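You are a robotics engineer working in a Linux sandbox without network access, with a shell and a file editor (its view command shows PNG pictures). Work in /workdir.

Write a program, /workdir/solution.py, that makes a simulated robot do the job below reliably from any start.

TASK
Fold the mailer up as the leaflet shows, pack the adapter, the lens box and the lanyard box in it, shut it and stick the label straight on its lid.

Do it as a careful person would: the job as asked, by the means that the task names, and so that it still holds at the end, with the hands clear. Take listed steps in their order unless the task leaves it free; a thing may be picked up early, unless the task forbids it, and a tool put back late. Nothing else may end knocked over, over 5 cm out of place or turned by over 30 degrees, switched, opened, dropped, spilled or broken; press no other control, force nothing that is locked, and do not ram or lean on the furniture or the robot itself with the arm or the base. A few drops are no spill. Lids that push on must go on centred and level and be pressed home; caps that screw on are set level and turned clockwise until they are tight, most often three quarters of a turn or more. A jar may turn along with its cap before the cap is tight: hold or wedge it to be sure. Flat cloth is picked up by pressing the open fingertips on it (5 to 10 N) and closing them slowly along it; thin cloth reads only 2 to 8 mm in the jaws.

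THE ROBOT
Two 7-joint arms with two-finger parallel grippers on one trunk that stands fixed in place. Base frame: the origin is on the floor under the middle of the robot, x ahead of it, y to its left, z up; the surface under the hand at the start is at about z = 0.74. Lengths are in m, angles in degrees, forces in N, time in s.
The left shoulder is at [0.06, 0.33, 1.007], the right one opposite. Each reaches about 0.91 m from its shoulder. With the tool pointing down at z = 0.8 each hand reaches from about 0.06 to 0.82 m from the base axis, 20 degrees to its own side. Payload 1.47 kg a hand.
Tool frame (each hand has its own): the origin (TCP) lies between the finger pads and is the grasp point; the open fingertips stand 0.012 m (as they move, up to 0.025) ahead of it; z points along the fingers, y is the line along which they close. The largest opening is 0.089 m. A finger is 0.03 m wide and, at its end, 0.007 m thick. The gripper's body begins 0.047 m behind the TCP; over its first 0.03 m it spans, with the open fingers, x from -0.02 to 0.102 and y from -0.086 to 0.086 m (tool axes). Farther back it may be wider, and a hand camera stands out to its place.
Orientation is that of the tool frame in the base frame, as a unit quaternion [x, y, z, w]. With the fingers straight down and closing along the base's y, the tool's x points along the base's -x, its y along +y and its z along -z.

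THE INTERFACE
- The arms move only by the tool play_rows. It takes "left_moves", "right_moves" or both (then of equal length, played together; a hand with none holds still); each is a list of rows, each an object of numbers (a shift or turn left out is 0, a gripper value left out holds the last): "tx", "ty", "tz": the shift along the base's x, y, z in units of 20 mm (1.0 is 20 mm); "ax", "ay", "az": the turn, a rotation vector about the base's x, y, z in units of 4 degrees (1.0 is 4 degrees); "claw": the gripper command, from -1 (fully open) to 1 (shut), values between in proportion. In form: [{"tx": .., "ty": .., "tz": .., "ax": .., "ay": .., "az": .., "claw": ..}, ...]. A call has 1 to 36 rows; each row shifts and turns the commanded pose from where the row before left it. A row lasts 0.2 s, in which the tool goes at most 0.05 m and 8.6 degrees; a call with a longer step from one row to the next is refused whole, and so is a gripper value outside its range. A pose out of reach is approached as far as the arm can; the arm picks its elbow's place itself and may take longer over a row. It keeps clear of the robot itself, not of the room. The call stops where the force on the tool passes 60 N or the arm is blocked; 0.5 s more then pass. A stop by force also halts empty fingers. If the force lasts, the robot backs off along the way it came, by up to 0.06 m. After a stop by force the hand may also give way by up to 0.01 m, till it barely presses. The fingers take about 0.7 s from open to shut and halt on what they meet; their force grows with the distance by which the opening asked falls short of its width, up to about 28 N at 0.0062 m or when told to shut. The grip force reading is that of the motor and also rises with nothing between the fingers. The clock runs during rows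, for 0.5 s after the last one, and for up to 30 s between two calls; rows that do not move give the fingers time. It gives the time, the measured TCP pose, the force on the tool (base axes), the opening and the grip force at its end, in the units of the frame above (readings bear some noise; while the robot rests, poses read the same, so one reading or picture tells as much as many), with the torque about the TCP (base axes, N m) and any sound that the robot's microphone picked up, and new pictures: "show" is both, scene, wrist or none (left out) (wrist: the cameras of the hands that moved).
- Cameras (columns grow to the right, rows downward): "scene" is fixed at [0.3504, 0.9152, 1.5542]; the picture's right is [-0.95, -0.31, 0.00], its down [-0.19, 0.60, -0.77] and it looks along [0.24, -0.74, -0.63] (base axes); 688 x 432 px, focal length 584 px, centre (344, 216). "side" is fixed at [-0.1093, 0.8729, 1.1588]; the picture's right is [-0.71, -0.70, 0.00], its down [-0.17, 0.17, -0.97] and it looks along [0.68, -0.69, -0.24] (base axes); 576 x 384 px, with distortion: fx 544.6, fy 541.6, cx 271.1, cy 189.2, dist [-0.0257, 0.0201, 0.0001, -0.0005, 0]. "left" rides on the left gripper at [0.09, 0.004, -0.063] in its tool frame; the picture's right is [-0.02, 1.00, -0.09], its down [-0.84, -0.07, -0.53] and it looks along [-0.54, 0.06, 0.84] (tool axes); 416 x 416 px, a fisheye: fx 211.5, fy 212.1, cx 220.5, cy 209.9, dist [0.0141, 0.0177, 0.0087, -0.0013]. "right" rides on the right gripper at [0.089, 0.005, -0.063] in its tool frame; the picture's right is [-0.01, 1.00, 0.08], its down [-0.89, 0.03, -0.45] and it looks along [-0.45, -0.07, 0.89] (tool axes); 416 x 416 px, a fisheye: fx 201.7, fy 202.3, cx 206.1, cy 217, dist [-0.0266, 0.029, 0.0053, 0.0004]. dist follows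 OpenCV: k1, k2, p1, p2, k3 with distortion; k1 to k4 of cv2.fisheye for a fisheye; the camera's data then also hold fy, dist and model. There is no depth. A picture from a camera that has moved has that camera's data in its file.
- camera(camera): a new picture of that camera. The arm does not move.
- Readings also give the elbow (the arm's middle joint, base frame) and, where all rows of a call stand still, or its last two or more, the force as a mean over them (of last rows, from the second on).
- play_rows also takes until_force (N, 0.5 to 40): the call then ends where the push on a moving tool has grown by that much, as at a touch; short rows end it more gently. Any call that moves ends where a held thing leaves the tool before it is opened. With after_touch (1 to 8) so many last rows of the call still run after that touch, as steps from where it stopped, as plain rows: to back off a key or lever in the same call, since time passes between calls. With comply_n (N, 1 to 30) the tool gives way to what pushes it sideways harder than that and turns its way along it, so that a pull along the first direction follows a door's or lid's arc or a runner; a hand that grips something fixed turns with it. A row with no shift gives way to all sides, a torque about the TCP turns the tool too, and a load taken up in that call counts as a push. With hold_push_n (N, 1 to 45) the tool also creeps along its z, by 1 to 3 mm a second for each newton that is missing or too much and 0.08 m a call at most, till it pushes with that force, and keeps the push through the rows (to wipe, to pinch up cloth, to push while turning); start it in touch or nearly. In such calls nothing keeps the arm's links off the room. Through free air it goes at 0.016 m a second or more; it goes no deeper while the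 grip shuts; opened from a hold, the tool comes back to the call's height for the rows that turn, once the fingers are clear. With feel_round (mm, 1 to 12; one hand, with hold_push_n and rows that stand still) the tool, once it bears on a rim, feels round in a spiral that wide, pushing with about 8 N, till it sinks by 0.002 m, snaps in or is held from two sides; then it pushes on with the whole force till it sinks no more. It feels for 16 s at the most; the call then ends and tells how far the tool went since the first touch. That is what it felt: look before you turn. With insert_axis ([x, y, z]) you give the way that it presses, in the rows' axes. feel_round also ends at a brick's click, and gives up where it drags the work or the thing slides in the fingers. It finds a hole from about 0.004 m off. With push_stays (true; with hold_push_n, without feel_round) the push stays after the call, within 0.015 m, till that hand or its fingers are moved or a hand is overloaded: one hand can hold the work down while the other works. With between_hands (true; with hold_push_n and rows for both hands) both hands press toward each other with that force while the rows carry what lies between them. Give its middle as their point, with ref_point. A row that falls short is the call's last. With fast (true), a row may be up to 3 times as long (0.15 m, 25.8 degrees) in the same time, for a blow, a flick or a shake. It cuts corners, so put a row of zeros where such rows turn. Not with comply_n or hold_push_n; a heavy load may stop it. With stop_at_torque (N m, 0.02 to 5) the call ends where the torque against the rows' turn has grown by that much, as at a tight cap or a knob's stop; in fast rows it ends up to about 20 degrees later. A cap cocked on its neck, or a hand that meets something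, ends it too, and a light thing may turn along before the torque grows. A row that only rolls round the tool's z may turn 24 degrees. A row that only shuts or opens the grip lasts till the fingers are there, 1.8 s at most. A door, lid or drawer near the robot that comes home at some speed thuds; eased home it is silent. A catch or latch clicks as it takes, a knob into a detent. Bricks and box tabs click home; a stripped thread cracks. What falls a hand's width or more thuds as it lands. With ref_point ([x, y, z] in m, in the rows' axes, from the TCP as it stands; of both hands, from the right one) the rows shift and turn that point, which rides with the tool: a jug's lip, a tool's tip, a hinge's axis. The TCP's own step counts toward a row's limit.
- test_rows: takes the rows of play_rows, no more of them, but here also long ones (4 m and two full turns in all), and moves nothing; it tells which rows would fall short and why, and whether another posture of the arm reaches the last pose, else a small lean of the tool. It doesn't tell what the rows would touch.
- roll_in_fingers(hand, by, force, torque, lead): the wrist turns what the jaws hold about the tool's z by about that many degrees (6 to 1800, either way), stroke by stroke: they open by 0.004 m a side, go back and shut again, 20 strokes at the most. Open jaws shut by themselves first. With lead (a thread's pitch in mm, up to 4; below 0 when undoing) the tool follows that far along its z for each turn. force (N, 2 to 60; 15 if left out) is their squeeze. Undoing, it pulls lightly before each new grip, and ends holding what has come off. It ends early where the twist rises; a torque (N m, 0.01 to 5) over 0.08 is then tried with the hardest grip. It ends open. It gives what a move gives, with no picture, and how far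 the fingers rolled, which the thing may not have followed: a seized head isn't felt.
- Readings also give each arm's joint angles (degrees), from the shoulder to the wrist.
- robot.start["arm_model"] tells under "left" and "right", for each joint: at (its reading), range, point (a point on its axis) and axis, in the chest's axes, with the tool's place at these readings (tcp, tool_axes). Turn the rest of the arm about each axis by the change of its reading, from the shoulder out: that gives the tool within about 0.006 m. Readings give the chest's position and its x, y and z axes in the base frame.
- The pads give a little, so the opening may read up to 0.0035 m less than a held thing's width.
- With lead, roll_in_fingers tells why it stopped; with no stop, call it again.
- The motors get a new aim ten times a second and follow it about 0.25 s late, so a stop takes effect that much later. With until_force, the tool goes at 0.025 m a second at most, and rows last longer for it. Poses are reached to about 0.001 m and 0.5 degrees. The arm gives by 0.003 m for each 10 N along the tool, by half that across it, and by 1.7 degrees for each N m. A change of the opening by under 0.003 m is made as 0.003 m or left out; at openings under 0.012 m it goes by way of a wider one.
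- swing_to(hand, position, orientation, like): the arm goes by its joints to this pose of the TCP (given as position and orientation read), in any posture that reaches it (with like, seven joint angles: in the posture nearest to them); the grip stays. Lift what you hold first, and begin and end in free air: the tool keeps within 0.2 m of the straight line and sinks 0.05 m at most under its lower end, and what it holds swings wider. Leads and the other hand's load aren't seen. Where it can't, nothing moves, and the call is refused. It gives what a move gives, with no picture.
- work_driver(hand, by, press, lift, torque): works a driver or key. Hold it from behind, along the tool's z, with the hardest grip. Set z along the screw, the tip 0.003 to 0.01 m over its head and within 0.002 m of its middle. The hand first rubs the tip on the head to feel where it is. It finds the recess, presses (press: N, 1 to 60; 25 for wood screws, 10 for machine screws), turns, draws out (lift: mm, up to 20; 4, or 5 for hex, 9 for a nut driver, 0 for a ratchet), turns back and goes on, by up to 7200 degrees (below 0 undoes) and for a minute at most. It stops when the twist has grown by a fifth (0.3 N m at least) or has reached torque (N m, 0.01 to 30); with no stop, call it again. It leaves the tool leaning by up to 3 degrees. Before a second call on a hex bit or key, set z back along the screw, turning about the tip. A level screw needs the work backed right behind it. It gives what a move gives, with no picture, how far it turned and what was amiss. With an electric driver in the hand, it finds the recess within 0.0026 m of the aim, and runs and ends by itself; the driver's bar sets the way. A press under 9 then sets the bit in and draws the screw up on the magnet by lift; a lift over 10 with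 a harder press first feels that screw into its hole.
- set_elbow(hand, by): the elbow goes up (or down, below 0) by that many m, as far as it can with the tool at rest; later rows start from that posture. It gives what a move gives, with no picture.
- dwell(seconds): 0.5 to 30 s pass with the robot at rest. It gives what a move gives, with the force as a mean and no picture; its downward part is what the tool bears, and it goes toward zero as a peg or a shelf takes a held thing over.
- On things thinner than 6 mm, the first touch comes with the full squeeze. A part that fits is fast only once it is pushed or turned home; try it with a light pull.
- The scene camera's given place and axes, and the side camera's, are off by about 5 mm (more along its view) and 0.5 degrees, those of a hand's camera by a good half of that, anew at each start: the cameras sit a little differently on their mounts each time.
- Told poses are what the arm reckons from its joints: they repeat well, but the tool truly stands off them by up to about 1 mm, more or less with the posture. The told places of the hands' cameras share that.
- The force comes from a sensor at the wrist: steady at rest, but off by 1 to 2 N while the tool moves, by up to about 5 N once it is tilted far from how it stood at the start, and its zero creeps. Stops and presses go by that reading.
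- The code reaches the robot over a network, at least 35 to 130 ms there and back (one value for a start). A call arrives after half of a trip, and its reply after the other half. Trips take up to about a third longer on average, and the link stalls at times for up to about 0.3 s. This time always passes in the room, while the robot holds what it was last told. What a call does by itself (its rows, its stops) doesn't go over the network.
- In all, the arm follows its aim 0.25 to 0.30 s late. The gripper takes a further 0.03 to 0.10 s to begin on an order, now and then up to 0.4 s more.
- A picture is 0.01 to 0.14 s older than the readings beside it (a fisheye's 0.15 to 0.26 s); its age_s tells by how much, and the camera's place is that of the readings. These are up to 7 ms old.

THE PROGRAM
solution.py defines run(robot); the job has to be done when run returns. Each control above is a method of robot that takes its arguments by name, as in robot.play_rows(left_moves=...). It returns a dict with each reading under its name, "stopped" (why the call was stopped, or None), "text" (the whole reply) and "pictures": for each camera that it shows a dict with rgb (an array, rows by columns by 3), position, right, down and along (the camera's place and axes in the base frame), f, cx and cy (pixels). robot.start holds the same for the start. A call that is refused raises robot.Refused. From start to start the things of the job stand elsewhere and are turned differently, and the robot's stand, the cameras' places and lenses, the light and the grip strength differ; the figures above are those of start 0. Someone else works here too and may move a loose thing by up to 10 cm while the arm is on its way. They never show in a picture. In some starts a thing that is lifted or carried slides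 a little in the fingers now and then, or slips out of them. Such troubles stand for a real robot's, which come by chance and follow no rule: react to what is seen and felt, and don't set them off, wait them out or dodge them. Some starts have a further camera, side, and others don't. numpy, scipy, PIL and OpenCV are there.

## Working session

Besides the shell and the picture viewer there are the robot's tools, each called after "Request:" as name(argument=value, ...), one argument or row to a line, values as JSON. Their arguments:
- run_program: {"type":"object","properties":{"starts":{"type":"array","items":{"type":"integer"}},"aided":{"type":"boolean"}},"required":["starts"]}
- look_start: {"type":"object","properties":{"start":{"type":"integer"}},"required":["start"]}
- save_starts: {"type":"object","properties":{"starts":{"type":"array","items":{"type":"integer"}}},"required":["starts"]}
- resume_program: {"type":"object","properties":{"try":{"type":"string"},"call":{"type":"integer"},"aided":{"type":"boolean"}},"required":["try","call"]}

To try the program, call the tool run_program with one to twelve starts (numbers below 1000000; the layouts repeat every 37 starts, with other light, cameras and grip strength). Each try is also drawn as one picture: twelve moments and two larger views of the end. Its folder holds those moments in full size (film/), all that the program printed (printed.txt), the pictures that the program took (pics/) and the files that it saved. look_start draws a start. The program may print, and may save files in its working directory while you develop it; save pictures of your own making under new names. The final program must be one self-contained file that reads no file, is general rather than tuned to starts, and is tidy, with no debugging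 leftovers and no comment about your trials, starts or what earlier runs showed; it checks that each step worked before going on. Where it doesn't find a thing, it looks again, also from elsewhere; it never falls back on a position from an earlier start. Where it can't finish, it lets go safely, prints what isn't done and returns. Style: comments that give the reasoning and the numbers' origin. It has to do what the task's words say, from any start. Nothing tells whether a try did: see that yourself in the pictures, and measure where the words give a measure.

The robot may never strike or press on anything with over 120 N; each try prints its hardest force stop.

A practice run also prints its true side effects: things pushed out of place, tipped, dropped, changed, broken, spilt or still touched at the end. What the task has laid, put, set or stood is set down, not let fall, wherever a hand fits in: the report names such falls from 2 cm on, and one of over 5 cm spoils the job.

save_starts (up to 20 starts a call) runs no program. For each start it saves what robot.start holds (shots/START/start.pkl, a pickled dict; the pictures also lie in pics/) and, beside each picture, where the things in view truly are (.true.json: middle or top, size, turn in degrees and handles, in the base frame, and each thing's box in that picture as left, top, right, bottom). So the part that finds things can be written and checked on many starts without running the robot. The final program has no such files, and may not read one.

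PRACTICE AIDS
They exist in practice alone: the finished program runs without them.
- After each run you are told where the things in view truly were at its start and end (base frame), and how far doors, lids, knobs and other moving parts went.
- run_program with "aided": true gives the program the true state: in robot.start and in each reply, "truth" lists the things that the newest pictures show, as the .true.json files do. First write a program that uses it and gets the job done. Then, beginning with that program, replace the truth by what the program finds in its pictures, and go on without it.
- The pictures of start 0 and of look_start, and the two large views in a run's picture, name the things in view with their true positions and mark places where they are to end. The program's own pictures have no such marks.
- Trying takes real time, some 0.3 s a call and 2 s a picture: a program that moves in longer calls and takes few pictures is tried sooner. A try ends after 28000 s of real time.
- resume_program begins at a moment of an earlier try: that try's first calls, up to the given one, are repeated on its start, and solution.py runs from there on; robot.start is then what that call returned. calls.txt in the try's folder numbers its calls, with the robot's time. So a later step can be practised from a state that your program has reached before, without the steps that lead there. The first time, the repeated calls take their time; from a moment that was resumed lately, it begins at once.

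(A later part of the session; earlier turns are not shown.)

```bash
cd /workdir && cat src/d_vision.py src/e_plan.py
```

```text
# ---------------------------------------------------------------- seeing

# Each thing's colour once the table is grey: middle and half width of the hue
# in degrees, and least saturation. The tray is bluish itself; print pales the boxes.
HUES = {"card": (43, 23, 0.4), "adapter": (220, 28, 0.4), "lens box": (355, 20, 0.28), "lanyard box": (130, 45, 0.2)}
# Right fits have some 0.9 of their outline on an edge, wrong ones about half at most.
GOOD_MATCH, SURE_MATCH = 0.6, 0.8

# The fitted values by name, and the share of the outline that lies on an edge.
Fit = namedtuple("Fit", "values match")


def square(size):
    return np.ones((size, size), np.uint8)


def sample(picture, pixels):
    """The picture's values at an array of (column, row); 0 outside it."""
    return ndimage.map_coordinates(picture, [pixels[..., 1], pixels[..., 0]], np.float32, order=1)


class View:
    """One picture of a hand's fisheye camera. `mount` is the shift and turn by
    which the camera sits off its told place; `balls` cover the robot's arms."""

    def __init__(self, picture, hand, mount, balls):
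        self.hand, self.mount = hand, mount
        self.told = 1000 * np.array(picture["position"])
        self.told_axes = Rotation.from_matrix(
            np.column_stack([picture[key] for key in ("right", "down", "along")])).as_matrix()
        self.focal, self.centre = vec(picture["f"], picture["fy"]), vec(picture["cx"], picture["cy"])
        self.lens = np.r_[picture["dist"][::-1], 1.0]
        rgb = np.float32(picture["rgb"])
        rays = self.rays(np.dstack(np.indices(rgb.shape[:2])[::-1]))
        # The lens draws a circle; all that is black and joins a corner is outside it.
        lit = cv2.blur(rgb.max(axis=2), (7, 7)) > 25
        circle = cv2.fillConvexPoly(np.zeros(lit.shape, np.uint8), cv2.convexHull(cv2.findNonZero(np.uint8(lit))), 1)
        self.known = cv2.erode(circle, square(9))
        for middle, radius in balls:
            toward = middle - self.eye
            self.known[rays @ toward > np.sqrt(max(toward @ toward - radius**2, 0))] = 0
        # The brighter half of the pale pixels is table, which gives the camera's cast.
        pale = rgb[(self.known > 0) & (rgb.min(axis=2) > 0.68 * rgb.max(axis=2))]
        pale = np.vstack([pale, [170, 170, 170]])
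        grey = np.median(pale[pale.sum(axis=1) >= np.percentile(pale.sum(axis=1), 60)], axis=0)
        self.colours = np.float32(rgb / np.maximum(grey, 1))
        self._masks = {}

    @property
    def eye(self):
        return self.told + self.told_axes @ self.mount[:3]

    @property
    def axes(self):
        return self.told_axes @ from_rotvec(self.mount[3:])

    def _bent(self, angle):
        return angle * np.polyval(self.lens, np.minimum(angle, 1.2) ** 2)

    def project(self, points):
        local = (points - self.eye) @ self.axes
        across = np.hypot(local[..., :1], local[..., 1:2]) + 1e-9
        return self.centre + self.focal * local[..., :2] / across * self._bent(np.arctan2(across, local[..., 2:]))

    def rays(self, pixels):
        flat = (pixels - self.centre) / self.focal
        radius, angles = np.linalg.norm(flat, axis=-1, keepdims=True) + 1e-9, np.linspace(0, 2, 200)
        angle = np.interp(radius, self._bent(angles), angles)
        return np.concatenate([flat / radius * np.sin(angle), np.cos(angle)], axis=-1) @ self.axes.T

    def on_level(self, pixels, z):
        rays = self.rays(pixels)
        return self.eye + rays * (z - self.eye[2]) / np.minimum(rays[..., 2:], -0.05)

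    def mask(self, tint):
        """1 where the picture has a thing's hue, or is "dark", and 0 elsewhere.
        Pixels on the border get their share, which places edges within them."""
        if tint not in self._masks:
            smooth = cv2.GaussianBlur(self.colours, (0, 0), 0.7)
            hue, saturation, value = cv2.split(cv2.cvtColor(smooth, cv2.COLOR_RGB2HSV))
            if tint == "dark":
                level = -smooth.mean(axis=2) ** 2  # the lens blurs light, not grey values
                hard = level > -0.3
            else:
                level, (middle, width, least) = saturation * value, HUES[tint]
                hard = (np.abs(wrap(hue - middle)) < width) & (saturation > least) & (level > 0.06)
            hard = cv2.medianBlur(np.uint8(hard), 3)
            low, high = cv2.erode(level, square(5)), cv2.dilate(level, square(5))
            border = cv2.morphologyEx(hard, cv2.MORPH_GRADIENT, square(3))
            if tint == "dark":  # against a shadow, or where it shines, only a step shows the edge
                border |= (low < 1.7 * high) & (high > -0.5) & (high - low > 0.08)
            mask = np.float32(np.where(border, (level - low) / (high - low + 1e-6), hard))
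            if tint in ITEMS:  # they are convex, so their white print is filled in
                count, groups = cv2.connectedComponents(cv2.dilate(hard, square(17)))
                for group in range(1, count):
                    cv2.fillConvexPoly(hard, cv2.convexHull(cv2.findNonZero(hard * (groups == group))), 1)
                mask = np.maximum(mask, cv2.erode(hard, square(3)))
            self._masks[tint] = mask
        return self._masks[tint]

    def patches(self, tint, z):
        """Where the largest patches of a tint lie, if at this height."""
        hard = cv2.morphologyEx(np.uint8(self.mask(tint) > 0.5) * self.known, cv2.MORPH_CLOSE, square(5))
        _, labels, stats, _ = cv2.connectedComponentsWithStats(hard)
        areas = stats[1:, cv2.CC_STAT_AREA]
        return [self.on_level(np.argwhere(labels == 1 + index)[:, ::-1], z).mean(axis=0)
                for index in np.argsort(-areas)[:8] if areas[index] > 30]

    def draw(self, outlines):
        """The outlines' pixels, and their silhouette. Each outline comes with
        1 if it has the tint and with 0 if it hides what has."""
        pixels = self.project(np.vstack([outline for outline, _ in outlines]))
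        parts = np.split(pixels, np.cumsum([len(outline) for outline, _ in outlines])[:-1])
        picture = np.zeros_like(self.known)
        for part, (_, filled) in zip(parts, outlines):
            cv2.fillPoly(picture, [np.int32(16 * part)], filled, shift=4)
        return parts, picture

    def edges(self, tint, outlines, reach):
        """For the outlines' points on the silhouette: their numbers, outward
        normals, pixels, and the distances to the nearest edge (or infinity)."""
        parts, picture = self.draw(outlines)
        pixels = np.vstack(parts)
        along = np.vstack([np.roll(part, 1, axis=0) - np.roll(part, -1, axis=0) for part in parts])
        normals = unit(along[:, ::-1] * (1, -1) + 1e-9)
        outward = sample(picture, pixels - 2.5 * normals) - sample(picture, pixels + 2.5 * normals)
        numbers = np.flatnonzero((np.abs(outward) > 0.9) & (sample(self.known, pixels) > 0.9))
        pixels, normals = pixels[numbers], normals[numbers] * np.sign(outward[numbers, None])
        steps = np.arange(-reach, reach + 0.1, 0.5)
        lines = pixels[:, None] + steps[:, None] * normals[:, None]
        profiles = sample(self.mask(tint), lines) - 0.5
        inside, outside = profiles[:, :-1], profiles[:, 1:]
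        crossed = (inside > 0) & (outside <= 0) & (sample(self.known, lines[:, 1:]) > 0.9)
        gaps = np.where(crossed, steps[:-1] + 0.5 * inside / np.maximum(inside - outside, 1e-6), np.inf)
        return numbers, normals, pixels, gaps[np.arange(len(gaps)), np.abs(gaps).argmin(axis=1)]


def cover(views, tint, shape, values):
    """Pixels of the tint within the shape's silhouette, less the other ones."""
    total = 0.0
    for view in views:
        inside = view.draw(shape(values, view))[1] & view.known
        total += (2 * cv2.mean(view.mask(tint), inside)[0] - 1) * cv2.countNonZero(inside)
    return total


def fit_area(views, tint, shape, values, spreads):
    """Changes one value at a time, in ever finer steps, while the cover grows."""
    best = cover(views, tint, shape, values)
    for scale in (1, 0.5, 0.25):
        for _ in range(8):
            before = best
            for (name, spread), sign in product(spreads.items(), (1, -1)):
                trial = {**values, name: values[name] + sign * scale * spread}
                score = cover(views, tint, shape, trial)
                if score > best + 0.002 * abs(best):
                    values, best = trial, score
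            if best == before:
                break
    return values


def fit_edges(views, tint, shape, values, spreads, expected):
    """Gauss-Newton steps that lay the silhouette on the pictures' edges. What
    the pictures don't tell stays as expected."""
    names, scales = list(spreads), vec(*spreads.values())

    def pixels_at(trial, view):
        return view.project(np.vstack([outline for outline, _ in shape(trial, view)]))

    for reach in (8, 6, 4, 3, 2, 2):
        rows = [np.eye(len(names))]
        targets = [vec(*(expected[name] - values[name] for name in names)) / scales]
        for view in views:
            numbers, normals, pixels, gaps = view.edges(tint, shape(values, view), reach)
            gaps = np.clip(gaps, -reach, reach)
            weights = 1 - (gaps / reach) ** 2
            moved = [pixels_at({**values, name: values[name] + spreads[name] / 100}, view)[numbers] - pixels
                     for name in names]
            rows.append(100 * (weights * np.sum(np.array(moved) * normals, axis=2)).T)
            targets.append(weights * gaps)
        step = scales * np.linalg.lstsq(np.vstack(rows), np.concatenate(targets), rcond=None)[0]
        values = {**values, **{name: values[name] + change for name, change in zip(names, step)}}
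    gaps = np.concatenate([view.edges(tint, shape(values, view), 2)[3] for view in views])
    # A shape that is nearly all hidden would match anything.
    least = 0.1 * len(pixels_at(values, views[0]))
    return Fit(values, np.sum(np.abs(gaps) < 1.5) / max(len(gaps), least))


def fit(views, tint, shape, values, spreads):
    """Fits the values that have a spread, from about the right ones."""
    return fit_edges(views, tint, shape, fit_area(views, tint, shape, values, spreads), spreads, values)


def search(views, tint, shape, values, spreads, height):
    """Fits a shape to each patch of its tint within the arms' reach, from the
    turns that cover it best, until one matches."""
    best, z = Fit(None, 0.0), values["z"] + height
    placing = {name: spreads[name] for name in ("x", "y", "yaw")}

    def laid_on(view, place, yaw):
        trial = {**values, "x": place[0], "y": place[1], "yaw": yaw}
        drawn = np.argwhere(view.draw(shape(trial, view))[1] & view.known)[::7, ::-1]
        x, y, _ = 2 * place - view.on_level(drawn, z).mean(axis=0) if len(drawn) else place
        return {**trial, "x": x, "y": y}

    def in_sight(view, trial):
        """One corner at the picture's rim might be that of anything."""
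        return sample(view.known, np.vstack(view.draw(shape(trial, view))[0])).mean()

    for view in views:
        for place in view.patches(tint, z):
            if place[0] < 300 or np.hypot(*place[:2]) > 1100:
                continue
            starts = sorted((laid_on(view, place, yaw) for yaw in range(-180, 180, 15)),
                            key=partial(cover, [view], tint, shape))
            start = max((fit_area(views, tint, shape, each, placing) for each in starts[-5:]),
                        key=partial(cover, views, tint, shape))
            found = fit_edges(views, tint, shape, start, spreads, start)
            if found.match > best.match and in_sight(view, found.values) > 0.6:
                best = found
            if best.match > SURE_MATCH:
                return best
    return best


# Shapes give, for a set of values and a view, the outlines that `draw` takes.

def dotted(corners, gap=5.0):
    """Points along a closed outline."""
    corners = np.array(corners, float)
    return np.vstack([np.linspace(first, second, int(np.linalg.norm(second - first) / gap) + 1, endpoint=False)
                      for first, second in zip(corners, np.roll(corners, -1, axis=0))])


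RIMS = {name: dotted(panel.outline) for name, panel in PANELS.items()}
SQUARE = dotted([(-0.5, -0.5, 0), (0.5, -0.5, 0), (0.5, 0.5, 0), (-0.5, 0.5, 0)], 0.07)
CUBE = [np.roll(SQUARE + (0, 0, z), axis, axis=1) + (0, 0, 0.5) for axis in range(3) for z in (-0.5, 0.5)]


def frame_of(values):
    return Frame((values["x"], values["y"], values["z"]), values["yaw"])


def values_of(frame):
    return dict(zip(("x", "y", "z", "yaw"), (*frame.origin, frame.yaw)))


def sized(z, size):
    return dict(zip(("z", "width", "length", "height"), (z, *size)))


def size_of(values):
    return vec(values["width"], values["length"], values["height"])


def mailer_shape(values, view):
    """The cut edges are dark, so only the face toward the camera counts."""
    frame, outlines = frame_of(values), []
    eye = frame.local(view.eye)
    for name, (rotation, shift) in panel_poses(values).items():
        rim, normal = RIMS[name] @ rotation.T + shift, rotation[:, 2]
        outlines.append((frame.point(rim + normal * np.tanh((eye - rim[0]) @ normal / 10) * CARD / 2), 1))
    return outlines


def block_shape(values, view):
    frame, size = frame_of(values), size_of(values)
    return [(frame.point(face * size), 1) for face in CUBE]


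def boxed_shape(mailer):
    return block_shape


def feeder_shape(values, view):
    """The dark feeder with the white label on it, in the label's frame."""
    frame = frame_of(values)
    return ([(frame.point(face * FEEDER_SIZE + FEEDER_MIDDLE), 1) for face in CUBE]
            + [(frame.point(SQUARE * LABEL_SIZE + LABEL_HEIGHT * UP), 0)])


def labelled_shape(values, view):
    """The mailer with the label on it or, tilted, in a hand above it. The
    label's place is that of its middle in the mailer's frame."""
    turned = values["tilt"] @ turn(UP, values["turn"])
    label = SQUARE * LABEL_SIZE @ turned.T + (values["u"], values["v"], values["height"])
    return mailer_shape(values, view) + [(frame_of(values).point(label), 0)]


def flap_angle(view, mailer, name):
    """The angle of a flap that is seen against other card, by the dark line
    of those of its cut edges that face the camera."""
    orange = np.maximum(view.colours[..., 0] - view.colours[..., 2], 0)
    around = cv2.morphologyEx(orange, cv2.MORPH_CLOSE, square(7))
    lines = cv2.GaussianBlur(view.known * (around - orange) / (around + 0.1), (0, 0), 1.5)
    frame, rim = frame_of(mailer), RIMS[name]
    outward = unit(np.cross(np.roll(rim, -1, axis=0) - rim, UP))
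    outward *= np.sign(np.sum(outward * (rim - rim.mean(axis=0))))

    def darkness(angle):
        rotation, shift = panel_poses({**mailer, name: angle})[name]
        points = rim @ rotation.T + shift
        facing = np.sum(outward @ rotation.T * unit(frame.local(view.eye) - points), axis=1)
        return np.average(sample(lines, view.project(frame.point(points))), weights=np.maximum(facing, 0.01) ** 2)

    return max(range(-10, 150, 2), key=darkness)


def other_card(views, mailer):
    """Rings round what else has the card's colour, as laid out on the table.
    These are the pictures on the leaflet, which reach nearly to its edges."""
    ring, rings = 18 * np.array([(cos(angle), sin(angle), 0) for angle in range(0, 360, 45)]), []
    for view in views:
        blank = cv2.dilate(view.draw(mailer_shape(mailer, view))[1], square(11))
        count, groups = cv2.connectedComponents(cv2.morphologyEx(
            np.uint8(view.mask("card") > 0.5) & view.known & (1 - blank), cv2.MORPH_CLOSE, square(41)))
        for group in range(1, count):
            pixels = cv2.convexHull(cv2.findNonZero(np.uint8(groups == group)))[:, 0]
            points = view.on_level(pixels, mailer["z"])
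            # Things on the floor are seen past the table's front edge.
            if cv2.contourArea(pixels) > 60 and points[:, 0].min() > mailer["x"]:
                rings.append((points[:, None] + ring).reshape(-1, 3))
    return rings


# ---------------------------------------------------------------- finding room

def area(u_from, u_to, v_from, v_to):
    return dotted([(u_from, v_from, 0), (u_to, v_from, 0), (u_to, v_to, 0), (u_from, v_to, 0)], 25)


def lack(room, wanted):
    """A cost that rises as the room falls short of what is wanted."""
    return (np.maximum(wanted - room, 0) / 10) ** 2


REACH = 700.0  # from a shoulder to the wrist, with some bend left in the elbow
PINCH_U = 203.0  # here an inner side wall is narrow enough for the open jaws
BLANK = np.vstack([dotted(panel.outline, 40) for panel in PANELS.values()])
BASE = area(-HALF_U, HALF_U, -HALF_V, HALF_V)
# What the card and the hands sweep, in the mailer's frame: first within the
# height of the tray's things, then within that of the feeder; last, how far out
# each wrist goes. There is not always room for all at once, so the mailer may
# shift once its left side is up.
FLAT_WORK = (np.vstack([BLANK, area(-165, -90, -105, 170), area(-218, 218, -52, 52)]),
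             np.vstack([area(-300, -100, -120, 205), area(-220, -60, 205, 245), area(90, 235, -100, 90)]),
             {-1: (-305, 190), 1: (115, 25)})
BOX_WORK = (np.vstack([area(-165, 220, -55, 55), area(-150, 165, -105, 105)]),
            np.vstack([area(-250, 285, -115, 115), area(-130, 200, 115, 170)]),
            {-1: (0, 0), 1: (245, 145)})

# A hand that pinches the blank's wall on one side, its camera toward a heading.
Pinch = namedtuple("Pinch", "side wall camera")


class Floorplan:
    """Chooses where the mailer is worked on, and how the blank gets there."""

    CELL, CORNER, CELLS = 3, vec(0, -750), (400, 500)
    X, Y, YAW = np.arange(390, 750, 15), np.arange(-330, 540, 15), np.arange(-180, 180, 7.5)

    def __init__(self, tray, tall, table, shoulders):
        """`tray` and `table` are points that span them; `tall` is a list of such."""
        self.shoulders = shoulders
        self.tall = self._distances(tall)
        self.low = np.minimum(self.tall, self._distances([tray]))
        self.table = -self._distances([table])
        self.x, self.y, self.yaw = np.meshgrid(self.X, self.Y, self.YAW, indexing="ij")

    def _distances(self, things):
        """Each cell's distance from the things' hulls, below 0 within them."""
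        taken = np.zeros(self.CELLS, np.uint8)
        for points in things:
            cells = np.int32(np.round((points[:, :2] - self.CORNER) / self.CELL))
            cv2.fillConvexPoly(taken, cv2.convexHull(cells[:, ::-1].copy()), 1)
        return self.CELL * (ndimage.distance_transform_edt(1 - taken) - ndimage.distance_transform_edt(taken))

    def room(self, distances, points):
        """For each pose of the mailer, the least distance at these points of it."""
        least = np.zeros(self.x.shape)
        for index, yaw in enumerate(self.YAW):
            turned = (points @ turn(UP, yaw).T)[:, :2] - self.CORNER
            rows, columns = (np.clip(np.int32((turned[:, [axis]] + line) / self.CELL + 0.5), 0, self.CELLS[axis] - 1)
                             for axis, line in enumerate((self.X, self.Y)))
            least[..., index] = distances[rows[:, :, None], columns[:, None]].min(axis=0)
        return least

    def _to_shoulder(self, side, u, v):
        """For each pose, the level way from this point of the mailer to a shoulder."""
        return self.shoulders[side][:2, None, None, None] - (self.x + u * cos(self.yaw) - v * sin(self.yaw),
                                                             self.y + u * sin(self.yaw) + v * cos(self.yaw))

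    def work_cost(self, swept):
        """Both arms work at ease on a mailer that faces them half a metre ahead."""
        unease = ((self.x - 505) / 60) ** 2 + (self.y / 80) ** 2 + (wrap(self.yaw + 90) / 15) ** 2
        for side, point in swept[2].items():
            unease += lack(REACH - np.hypot(*self._to_shoulder(side, *point)), 0)
        return (unease + unease**2 / 2 + 3 * lack(self.room(self.low, swept[0]), 12)
                + 3 * lack(self.room(self.tall, swept[1]), 12) + lack(self.room(self.table, BASE), 25))

    def frame(self, node, z):
        return Frame((self.x.flat[node], self.y.flat[node], z), self.yaw.flat[node])

    def distance(self, frame):
        """Each pose's distance from this one; a degree moves the blank's ends by 3 mm."""
        return np.linalg.norm([self.x - frame.origin[0], self.y - frame.origin[1],
                               3 * wrap(self.yaw - frame.yaw)], axis=0)

    def box_place(self, frame):
        return self.frame(np.argmin(self.work_cost(BOX_WORK) + self.distance(frame) / 40), frame.origin[2])

    def free_spot(self, mailer):
        """A clear place on the table to the mailer's left, in easy reach."""
        spot, reach = np.zeros((1, 3)), np.hypot(self.x - self.shoulders[-1][0], self.y - self.shoulders[-1][1])
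        beside = -mailer.local(np.stack([self.x, self.y, 0 * self.x], axis=-1))[..., 0]
        cost = (lack(self.room(self.low, spot), 50) + lack(self.room(self.tall, spot), 120) + lack(beside, 200)
                + lack(self.room(self.table, spot), 40) + ((reach - 560) / 40) ** 2)
        return self.frame(np.argmin(cost), mailer.origin[2]).origin

    def _strain(self, pinch):
        """What it costs to hold the blank so at each pose."""
        u, outward = pinch.wall * PINCH_U, cos(pinch.camera)
        back = self._to_shoulder(pinch.side, u, 0)
        reach = np.hypot(*back)
        # The wrist's last joint meets its stops when the camera points at the shoulder.
        off_stop = np.abs(wrap(self.yaw + pinch.camera - heading(*back)))
        hand = np.vstack([area(u - 25, u + 25, -86, 86), [(u + 110 * outward, 0, 0)]])
        return (lack(2 * (REACH - reach), 36) + lack(reach, 280) + lack(3 * off_stop, 75)
                + lack(self.room(self.tall, hand), 20) + lack(self.room(self.low, area(u - 15, u + 15, -52, 52)), 15))

    def next_carry(self, frame):
        """The pinch and the poses of the first leg of the cheapest way to the
        work place, or None once the blank lies there. The graph has a layer of
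        poses for each pinch, joined by a first one in which the blank lies free."""
        cost, start = self.work_cost(FLAT_WORK) + 0.01 * self.work_cost(BOX_WORK), np.argmin(self.distance(frame))
        if cost.flat[start] < cost.min() + 0.7:
            return None
        crowding = (1 + lack(self.room(self.low, BLANK), 20) ** 2
                    + lack(self.room(self.table, area(-60, 60, 0, 110)), 20) ** 2)
        pinches = [Pinch(*each) for each in product(HAND, HAND, (0, 180))]
        free, links = np.arange(cost.size).reshape(cost.shape), []
        for layer, pinch in enumerate(pinches, 1):
            nodes, strain = free + layer * cost.size, self._strain(pinch) ** 2
            usable, toll = strain < 200, crowding + strain
            links.append((20 + 5 * strain[usable], free[usable], nodes[usable]))
            for axis in range(3):
                joined = usable & np.roll(usable, 1, axis)
                if axis < 2:  # only the yaw wraps round
                    joined[(slice(None),) * axis + (0,)] = False
                links.append(((toll + np.roll(toll, 1, axis))[joined], nodes[joined], np.roll(nodes, 1, axis)[joined]))
        tolls, *ends = map(np.concatenate, zip(*links))
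        graph = sparse.csr_matrix((tolls, ends), shape=[(len(pinches) + 1) * cost.size] * 2)
        _, following = dijkstra(graph, directed=False, indices=np.argmin(cost), return_predecessors=True)
        leg = [following[start]]
        if leg[0] < 0:
            raise Trouble("no hand can bring the blank to a place to work at")
        while following[leg[-1]] >= cost.size:
            leg.append(following[leg[-1]])
        return pinches[leg[0] // cost.size - 1], [self.frame(node % cost.size, frame.origin[2]) for node in leg]
```

```bash
cd /workdir && sed -n 1,330p src/f_job.py
```

```text
# ---------------------------------------------------------------- looking round

MAILER_SPREADS = {"x": 12, "y": 12, "yaw": 5}
FEEDER_SPREADS = {"x": 10, "y": 10, "yaw": 6}
ITEM_SPREADS = {"x": 8, "y": 8, "yaw": 10, "width": 2, "length": 3, "height": 0.6}
MOUNT_SPREADS = (2, 2, 5, 0.3, 0.3, 0.3)  # the data sheet's errors, most along the view


def arc(first, last, step=10):
    """Angles from just after `first` up to `last`."""
    return np.linspace(first, last, int(abs(last - first) / step) + 2)[1:]


def stay(seconds):
    return Way(rows=round(5 * seconds))


def check(condition, trouble):
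    if not condition:
        raise Trouble(trouble)


class Bench:
    """What is known of the things on the table, and the moves and looks that
    all steps share. A side, -1 or 1, names the left or the right hand."""

    def __init__(self, robot):
        self.robot, self.hands = robot, Hands(robot)
        self.mounts = {hand: np.zeros(6) for hand in HANDS}
        self.mailer = {"z": 740.0}  # its pose and the angles of its creases
        self.feeder = self.tray = self.plan = None
        self.place = None  # the frame in which the mailer is meant to lie
        self.packed = {}  # name: width

    @property
    def frame(self):
        return frame_of(self.mailer)

    @property
    def table(self):
        return self.mailer["z"]

    def at(self, side, tip, tool, opening=0.0, frame=None, **details):
        """A waypoint in the mailer's frame, with +u toward that hand's side,
        or in another frame as it is."""
        return self.hands.way(HAND[side], frame or self.frame.mirrored(side), tip, tool, opening, **details)

    def shifted(self, side, shift, **details):
        return Way(self.hands.command[HAND[side]].position + shift, **details)

    def facing(self, side, point):
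        """The frame under a shoulder with v toward a point, and the point's v."""
        shoulder = self.hands.arms[HAND[side]].shoulder[:2]
        out = point[:2] - shoulder
        return Frame((*shoulder, self.table), heading(*out) - 90), np.linalg.norm(out)

    def go(self, side, ways, other=(), **options):
        """Moves a hand, and the other one along. Tells whether a touch ended it."""
        stopped = self.hands.move({HAND[side]: ways, HAND[-side]: other}, **options)
        check(not stopped or "as much as was asked" in stopped, stopped)
        return bool(stopped)

    def travel(self, side, way, height=165, **options):
        """Crosses over to a pose, high enough to dip without meeting the feeder."""
        stopped = self.hands.travel(HAND[side], way, self.table + height, **options)
        check(not stopped, stopped)

    def let_go(self):
        """Takes the load off each hand, opens it and draws it back out of the work."""
        for hand in HANDS:
            position, tool = self.hands.position(hand), self.hands.tool(hand)
            back = position - 100 * tool[:, 2] * (position[2] < self.table + 220)
            for way in (Way(position, tool, rows=2), Way(opening=min(self.hands.opening(hand) + 16, OPEN), rows=2),
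                        Way(back, rows=6), Way(back + UP * max(0, self.table + 150 - back[2]))):
                self.hands.move({hand: [way]})

    def overlook(self, side, x=420, y=190, z=260):
        """Holds a camera high over the table, looking straight down."""
        self.travel(side, self.at(side, (side * y, x, z), aim(90, 0, -30), OPEN, Frame((0, 0, self.table), -90)), 220)

    def park(self, side):
        self.overlook(side, 470, 400, 240)

    def station(self, side):
        """Beside the mailer, where the camera looks down along its walls."""
        self.travel(side, self.at(side, (200, 0, 125), aim(180, 30)))

    def look(self, side):
        hand = HAND[side]
        self.hands.call(self.robot.dwell, seconds=0.5)  # a picture is up to 0.26 s old
        picture = self.robot.camera(camera=hand)["pictures"][hand]
        return View(picture, hand, self.mounts[hand], self.hands.balls(hand))

    def lookouts(self, sides, views=()):
        """The views at hand, and then new ones from one place after another."""
        if views:
            yield views
        for place in ((420, 190, 260), (500, 340, 280), (560, 160, 280)):
            for side in sides:
                self.overlook(side, *place)
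            yield [self.look(side) for side in sides]

    @staticmethod
    def find(name, lookouts, *sought):
        """Searches set after set of views. Returns the values and those views."""
        for views in lookouts:
            found = search(views, *sought)
            if found.match > GOOD_MATCH:
                return found.values, views
        raise Trouble(f"the {name} is not to be seen")

    def locate(self, side, *creases):
        """Takes the mailer's pose and these creases' angles from a new picture.
        If it isn't near where it was, it is searched for."""
        views, spreads = [self.look(side)], {**MAILER_SPREADS, **dict.fromkeys(creases, 8)}
        values, match = fit(views, "card", mailer_shape, self.mailer, spreads)
        covered = partial(cover, views, "card", mailer_shape)
        for name, angle in product(creases, (0, 45, 90)):
            if match < SURE_MATCH and abs(angle - self.mailer[name]) > 20:
                other = fit(views, "card", mailer_shape, {**self.mailer, name: angle}, spreads)
                if other.match > match + 0.05 and covered(other.values) > covered(values):
                    values, match = other
        if match < GOOD_MATCH:
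            before = self.hands.command[HAND[side]]
            values, views = self.find("mailer", self.lookouts([side], views), "card", mailer_shape,
                                      self.mailer, spreads, 20)
            self.travel(side, before)
        self.mailer = values
        return views[0]

    def touch_blank(self, side):
        """The table's height, felt through the panel nearest to that arm."""
        spots = self.frame.point([(0, 0, 0), (0, 150, 0), (-120, 0, 0), (120, 0, 0)])
        frame, ahead = min((self.facing(side, spot) for spot in spots), key=lambda each: abs(each[1] - 500))
        above = partial(self.at, side, tool=aim(90), frame=frame, corner=DOWN)
        self.travel(side, above((0, ahead, 14)))
        check(self.go(side, [above((0, ahead, -6), rows=14)], until_force=3), "the blank was not felt")
        self.hands.call(self.robot.dwell, seconds=0.5)
        height = self.hands.fingertips(HAND[side])[2] - CARD
        self.go(side, [above((0, ahead, 120))])
        return height

    def calibrate(self, views, spreads):
        """Fits how the cameras sit on the hands, along with the flat blank's
        pose: only the true mounts make views from all sides agree."""
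        mounts = {(hand, index): spread for hand in HANDS for index, spread in enumerate(MOUNT_SPREADS)}

        def shape(values, view):
            view.mount[:] = [values[view.hand, index] for index in range(6)]
            return mailer_shape(values, view)

        start = {**self.mailer, **dict.fromkeys(mounts, 0.0)}
        values, match = fit_edges(views, "card", shape, start, {**spreads, **mounts}, start)
        self.mailer = {name: values[name] for name in self.mailer}
        return match > 0.9

    def survey(self):
        """Finds the blank, the table's height and what stands round about."""
        spreads = {**MAILER_SPREADS, "z": 8}
        self.mailer, views = self.find("blank", self.lookouts((1, -1)), "card", mailer_shape,
                                       {**self.mailer, **dict.fromkeys(PANELS, 0.0)}, spreads, CARD)
        middle = self.frame.point((0, 50, 0))
        near = 1 if middle[1] < 0 else -1
        for side in (-near, near):
            self.park(-side)
            frame, ahead = self.facing(side, middle)
            ahead = min(ahead, 570)
            for tip, tool in (((-30, ahead, 170), aim(180)), ((0, ahead - 40, 130), aim(90, 0, -25)),
                              ((30, ahead, 170), aim(0))):
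                self.travel(side, self.at(side, tip, tool, OPEN, frame))
                views.append(self.look(side))
        check(self.calibrate(views, spreads), "the blank moved while it was being looked at")
        self.mailer["z"] = self.touch_blank(near)
        check(self.calibrate(views, MAILER_SPREADS), "the table was not felt where it was seen")
        self.park(near)
        views = [self.look(1), self.look(-1)] + views[:2]
        self.feeder, _ = self.find("label", self.lookouts([1], views[::2]), "dark", feeder_shape,
                                   {"z": self.table}, FEEDER_SPREADS, 50)
        self.find_tray(views[1::2])
        self.plan = self.floorplan(other_card(views, self.mailer))

    def find_tray(self, views):
        """The floor is as dark as the tray, so it is sought under its row of things."""
        places = []
        for name, size in ITEMS.items():
            item, views = self.find(name, self.lookouts([-1], views), name, block_shape,
                                    sized(self.table + TRAY_FLOOR, size), ITEM_SPREADS, 15)
            places.append(frame_of(item).origin)
        row = max((first - second for first, second in product(places, places)), key=np.linalg.norm)
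        under = values_of(Frame(np.mean(places, axis=0), heading(*row[:2]) + 90))
        self.tray = fit(views, "dark", block_shape, {**under, **sized(self.table, TRAY_SIZE)},
                        {**MAILER_SPREADS, "width": 6, "length": 8}).values

    def floorplan(self, leaflet):
        """The table reaches at least round all that stands on it."""
        tray = frame_of(self.tray).point(SQUARE * size_of(self.tray))
        feeder = frame_of(self.feeder).point(SQUARE * FEEDER_SIZE + FEEDER_MIDDLE)
        label = frame_of(self.feeder).point(SQUARE * LABEL_SIZE)
        return Floorplan(tray, [feeder, label, *leaflet], np.vstack([tray, feeder, self.frame.point(0.9 * BLANK)]),
                         {side: self.hands.arms[hand].shoulder for side, hand in HAND.items()})


# ---------------------------------------------------------------- folding

INWARD = vec(-1, 0, 0)
FORWARD = vec(0, -1, 0)
RAISED = 38  # a wall at this angle has room for a fingertip behind it
UPRIGHT = 74  # from here on, the ears of a wall fit within the side walls


class Folding(Bench):
    """A crease comes to rest at a little over half the angle to which it was
    bent, so what is to stand upright by itself is bent far over and held."""

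    def on_face(self, side, angles, panel, u, v, tool, **details):
        """The shut fingertips against the outer face of a folded panel."""
        normal = panel_poses(angles)[panel][0] @ UP
        return self.at(side, folded(angles, panel, u, v, -CARD / 2), tool, corner=normal, **details)

    def pressing(self, side, u, v, force, lean=12, opening=0.0):
        """Waypoints that set the fingertips down softly and hold the card there."""
        above = partial(self.at, side, tool=aim(0, lean), opening=opening, corner=DOWN)
        return [above((u, v, CARD + 14)), above((u, v, CARD + 3), rows=2), above((u, v, CARD - 2), rows=3),
                above((u, v, CARD), push=force, rows=4)]

    def tipped(self, side, way, degrees, pivot=115):
        """A waypoint that goes along as the mailer is tipped toward that side."""
        point, tipping = self.frame.point((side * pivot, 0, 0)), turn(self.frame.axes[:, 1], side * degrees)
        return way._replace(position=point + tipping @ (way.position - point), tool=tipping @ way.tool)

    def pinch_blank(self, side, wall, camera):
        """Takes an inner side wall by its edges. Returns how to place that grip."""
        def jaws(z=0.0, opening=76.0, frame=None, **details):
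            way = self.at(side, (wall * PINCH_U, 0, z), aim(camera), 84, frame or self.frame, **details)
            return way._replace(opening=opening)

        for _ in range(3):  # the blank may be moved while the hand is on its way
            above = jaws(105, OPEN)
            self.travel(side, above)
            self.locate(side)
            if np.linalg.norm(jaws(105).position - above.position) < 10:
                break
        idle = self.hands.force(HAND[side])[2]
        self.go(side, [jaws(90, OPEN), jaws(12, OPEN)])
        for z in (-1.5, -3, -4.5):  # the thin edges are safe only between tips that bear on the table
            self.go(side, [jaws(z, OPEN, rows=4), stay(0.6), jaws(z), PAUSE]); self.note('pinch', side)
            if self.hands.force(HAND[side])[2] > idle + 2.5:
                break
        check(80 < self.hands.opening(HAND[side]) < 86.5, "the blank's side wall is not in the jaws")
        return jaws

    def place_blank(self):
        """Drags the blank to where both hands have room, facing the robot."""
        for _ in range(6):
            carry = self.plan.next_carry(self.frame)
            if carry is None:
                self.place = self.frame
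                return
            pinch, frames = carry
            planned, jaws = self.frame, self.pinch_blank(*pinch)
            if np.linalg.norm(self.frame.origin - planned.origin) < 15:
                # Should it slip out, the hand stops, and it lies about there.
                hand = HAND[pinch.side]
                self.hands.move({hand: [jaws(3)] + [jaws(4, frame=frame) for frame in frames[1:]]}, carrying=True)
                self.mailer.update(values_of(min(frames, key=lambda frame: np.linalg.norm(
                    jaws(4, frame=frame).position - self.hands.position(hand)))))
            self.go(pinch.side, [self.shifted(pinch.side, 3 * DOWN), PAUSE, Way(opening=OPEN),
                                 self.shifted(pinch.side, 12 * UP, rows=2), jaws(125, OPEN)])
            self.locate(pinch.side)
            self.park(pinch.side)
        raise Trouble("the blank does not follow the hand")

    def strayed(self, allowed=20):
        """Whether a corner of the base is that far from where it is meant to be."""
        return np.linalg.norm(self.frame.point(BASE) - self.place.point(BASE), axis=1).max() > allowed

    def face(self, side, *creases, allowed=20):
        """One hand looks at its side of the mailer while the other stands by.
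        A mailer that has strayed is brought back by its front wall, or as a blank."""
        for _ in range(3):
            self.travel(-side, self.aside(-side))
            self.station(side)
            view = self.locate(side, "front", "back", "lid", *creases)
            if not self.strayed(allowed):
                return view
            if self.mailer["front"] < UPRIGHT:
                self.park(-1)
                self.park(1)
                self.place_blank()
            else:
                self.shift_box(-side)
            allowed = max(allowed, 20)
        raise Trouble("the mailer does not stay in its place")

    def shift_box(self, side):
        grip = self.hold(side)
        self.mailer.update(values_of(self.place))
        self.go(side, [grip._replace(position=grip.position + 2 * UP), self.rim_grip(side, lift=2, rows=8)],
                [Way(), self.at(-side, (200, 0, 125), aim(180, 30), rows=8)], carrying=True)
        self.release(side, self.rim_grip(side))

    def roomy_side(self):
        """The hand with more room between its shoulder and the front wall."""
        return 1 if self.place.point((0, -250, 0))[1] > 0 else -1

    def raise_front(self):
        """One hand lifts its side of the blank, so that the other can take
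        the front wall by its faces and turn it up against the table."""
        def astride(angle, opening=0.0, back=0.0, **details):
            tool = aim(180, 0, max(angle, 48) - 90)
            rim = folded({"front": angle}, "front", -30, -HALF_V - WALL, -CARD / 2)
            return self.at(side, rim + (26 - back) * tool[:, 2], tool, opening, pad=FORWARD, **details)

        def lifted(way, degrees=20):
            return self.tipped(side, way, degrees, HALF_U)

        side = self.roomy_side()
        self.face(side)
        if self.mailer["front"] > RAISED:
            return
        jaws = self.pinch_blank(-side, -side, 90 - 90 * side)
        self.go(-side, [lifted(jaws(degrees / 2), degrees) for degrees in arc(0, 20, 5)], carrying=True)
        self.travel(side, lifted(astride(0, 64, 70)))
        self.go(side, [lifted(astride(0, 64, rows=5)), PAUSE]
                + [lifted(astride(angle, 64 - 1.2 * angle)) for angle in arc(0, 48, 8)] + [lifted(astride(48))])
        self.go(side, [lifted(astride(48), degrees) for degrees in arc(20, 0, 2.5)],
                [lifted(jaws(degrees / 2 + 1), degrees) for degrees in arc(20, 0, 2.5)]); self.note('down', side)
        self.go(-side, [jaws(1, OPEN), jaws(12, OPEN, rows=2), jaws(100, OPEN),
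```

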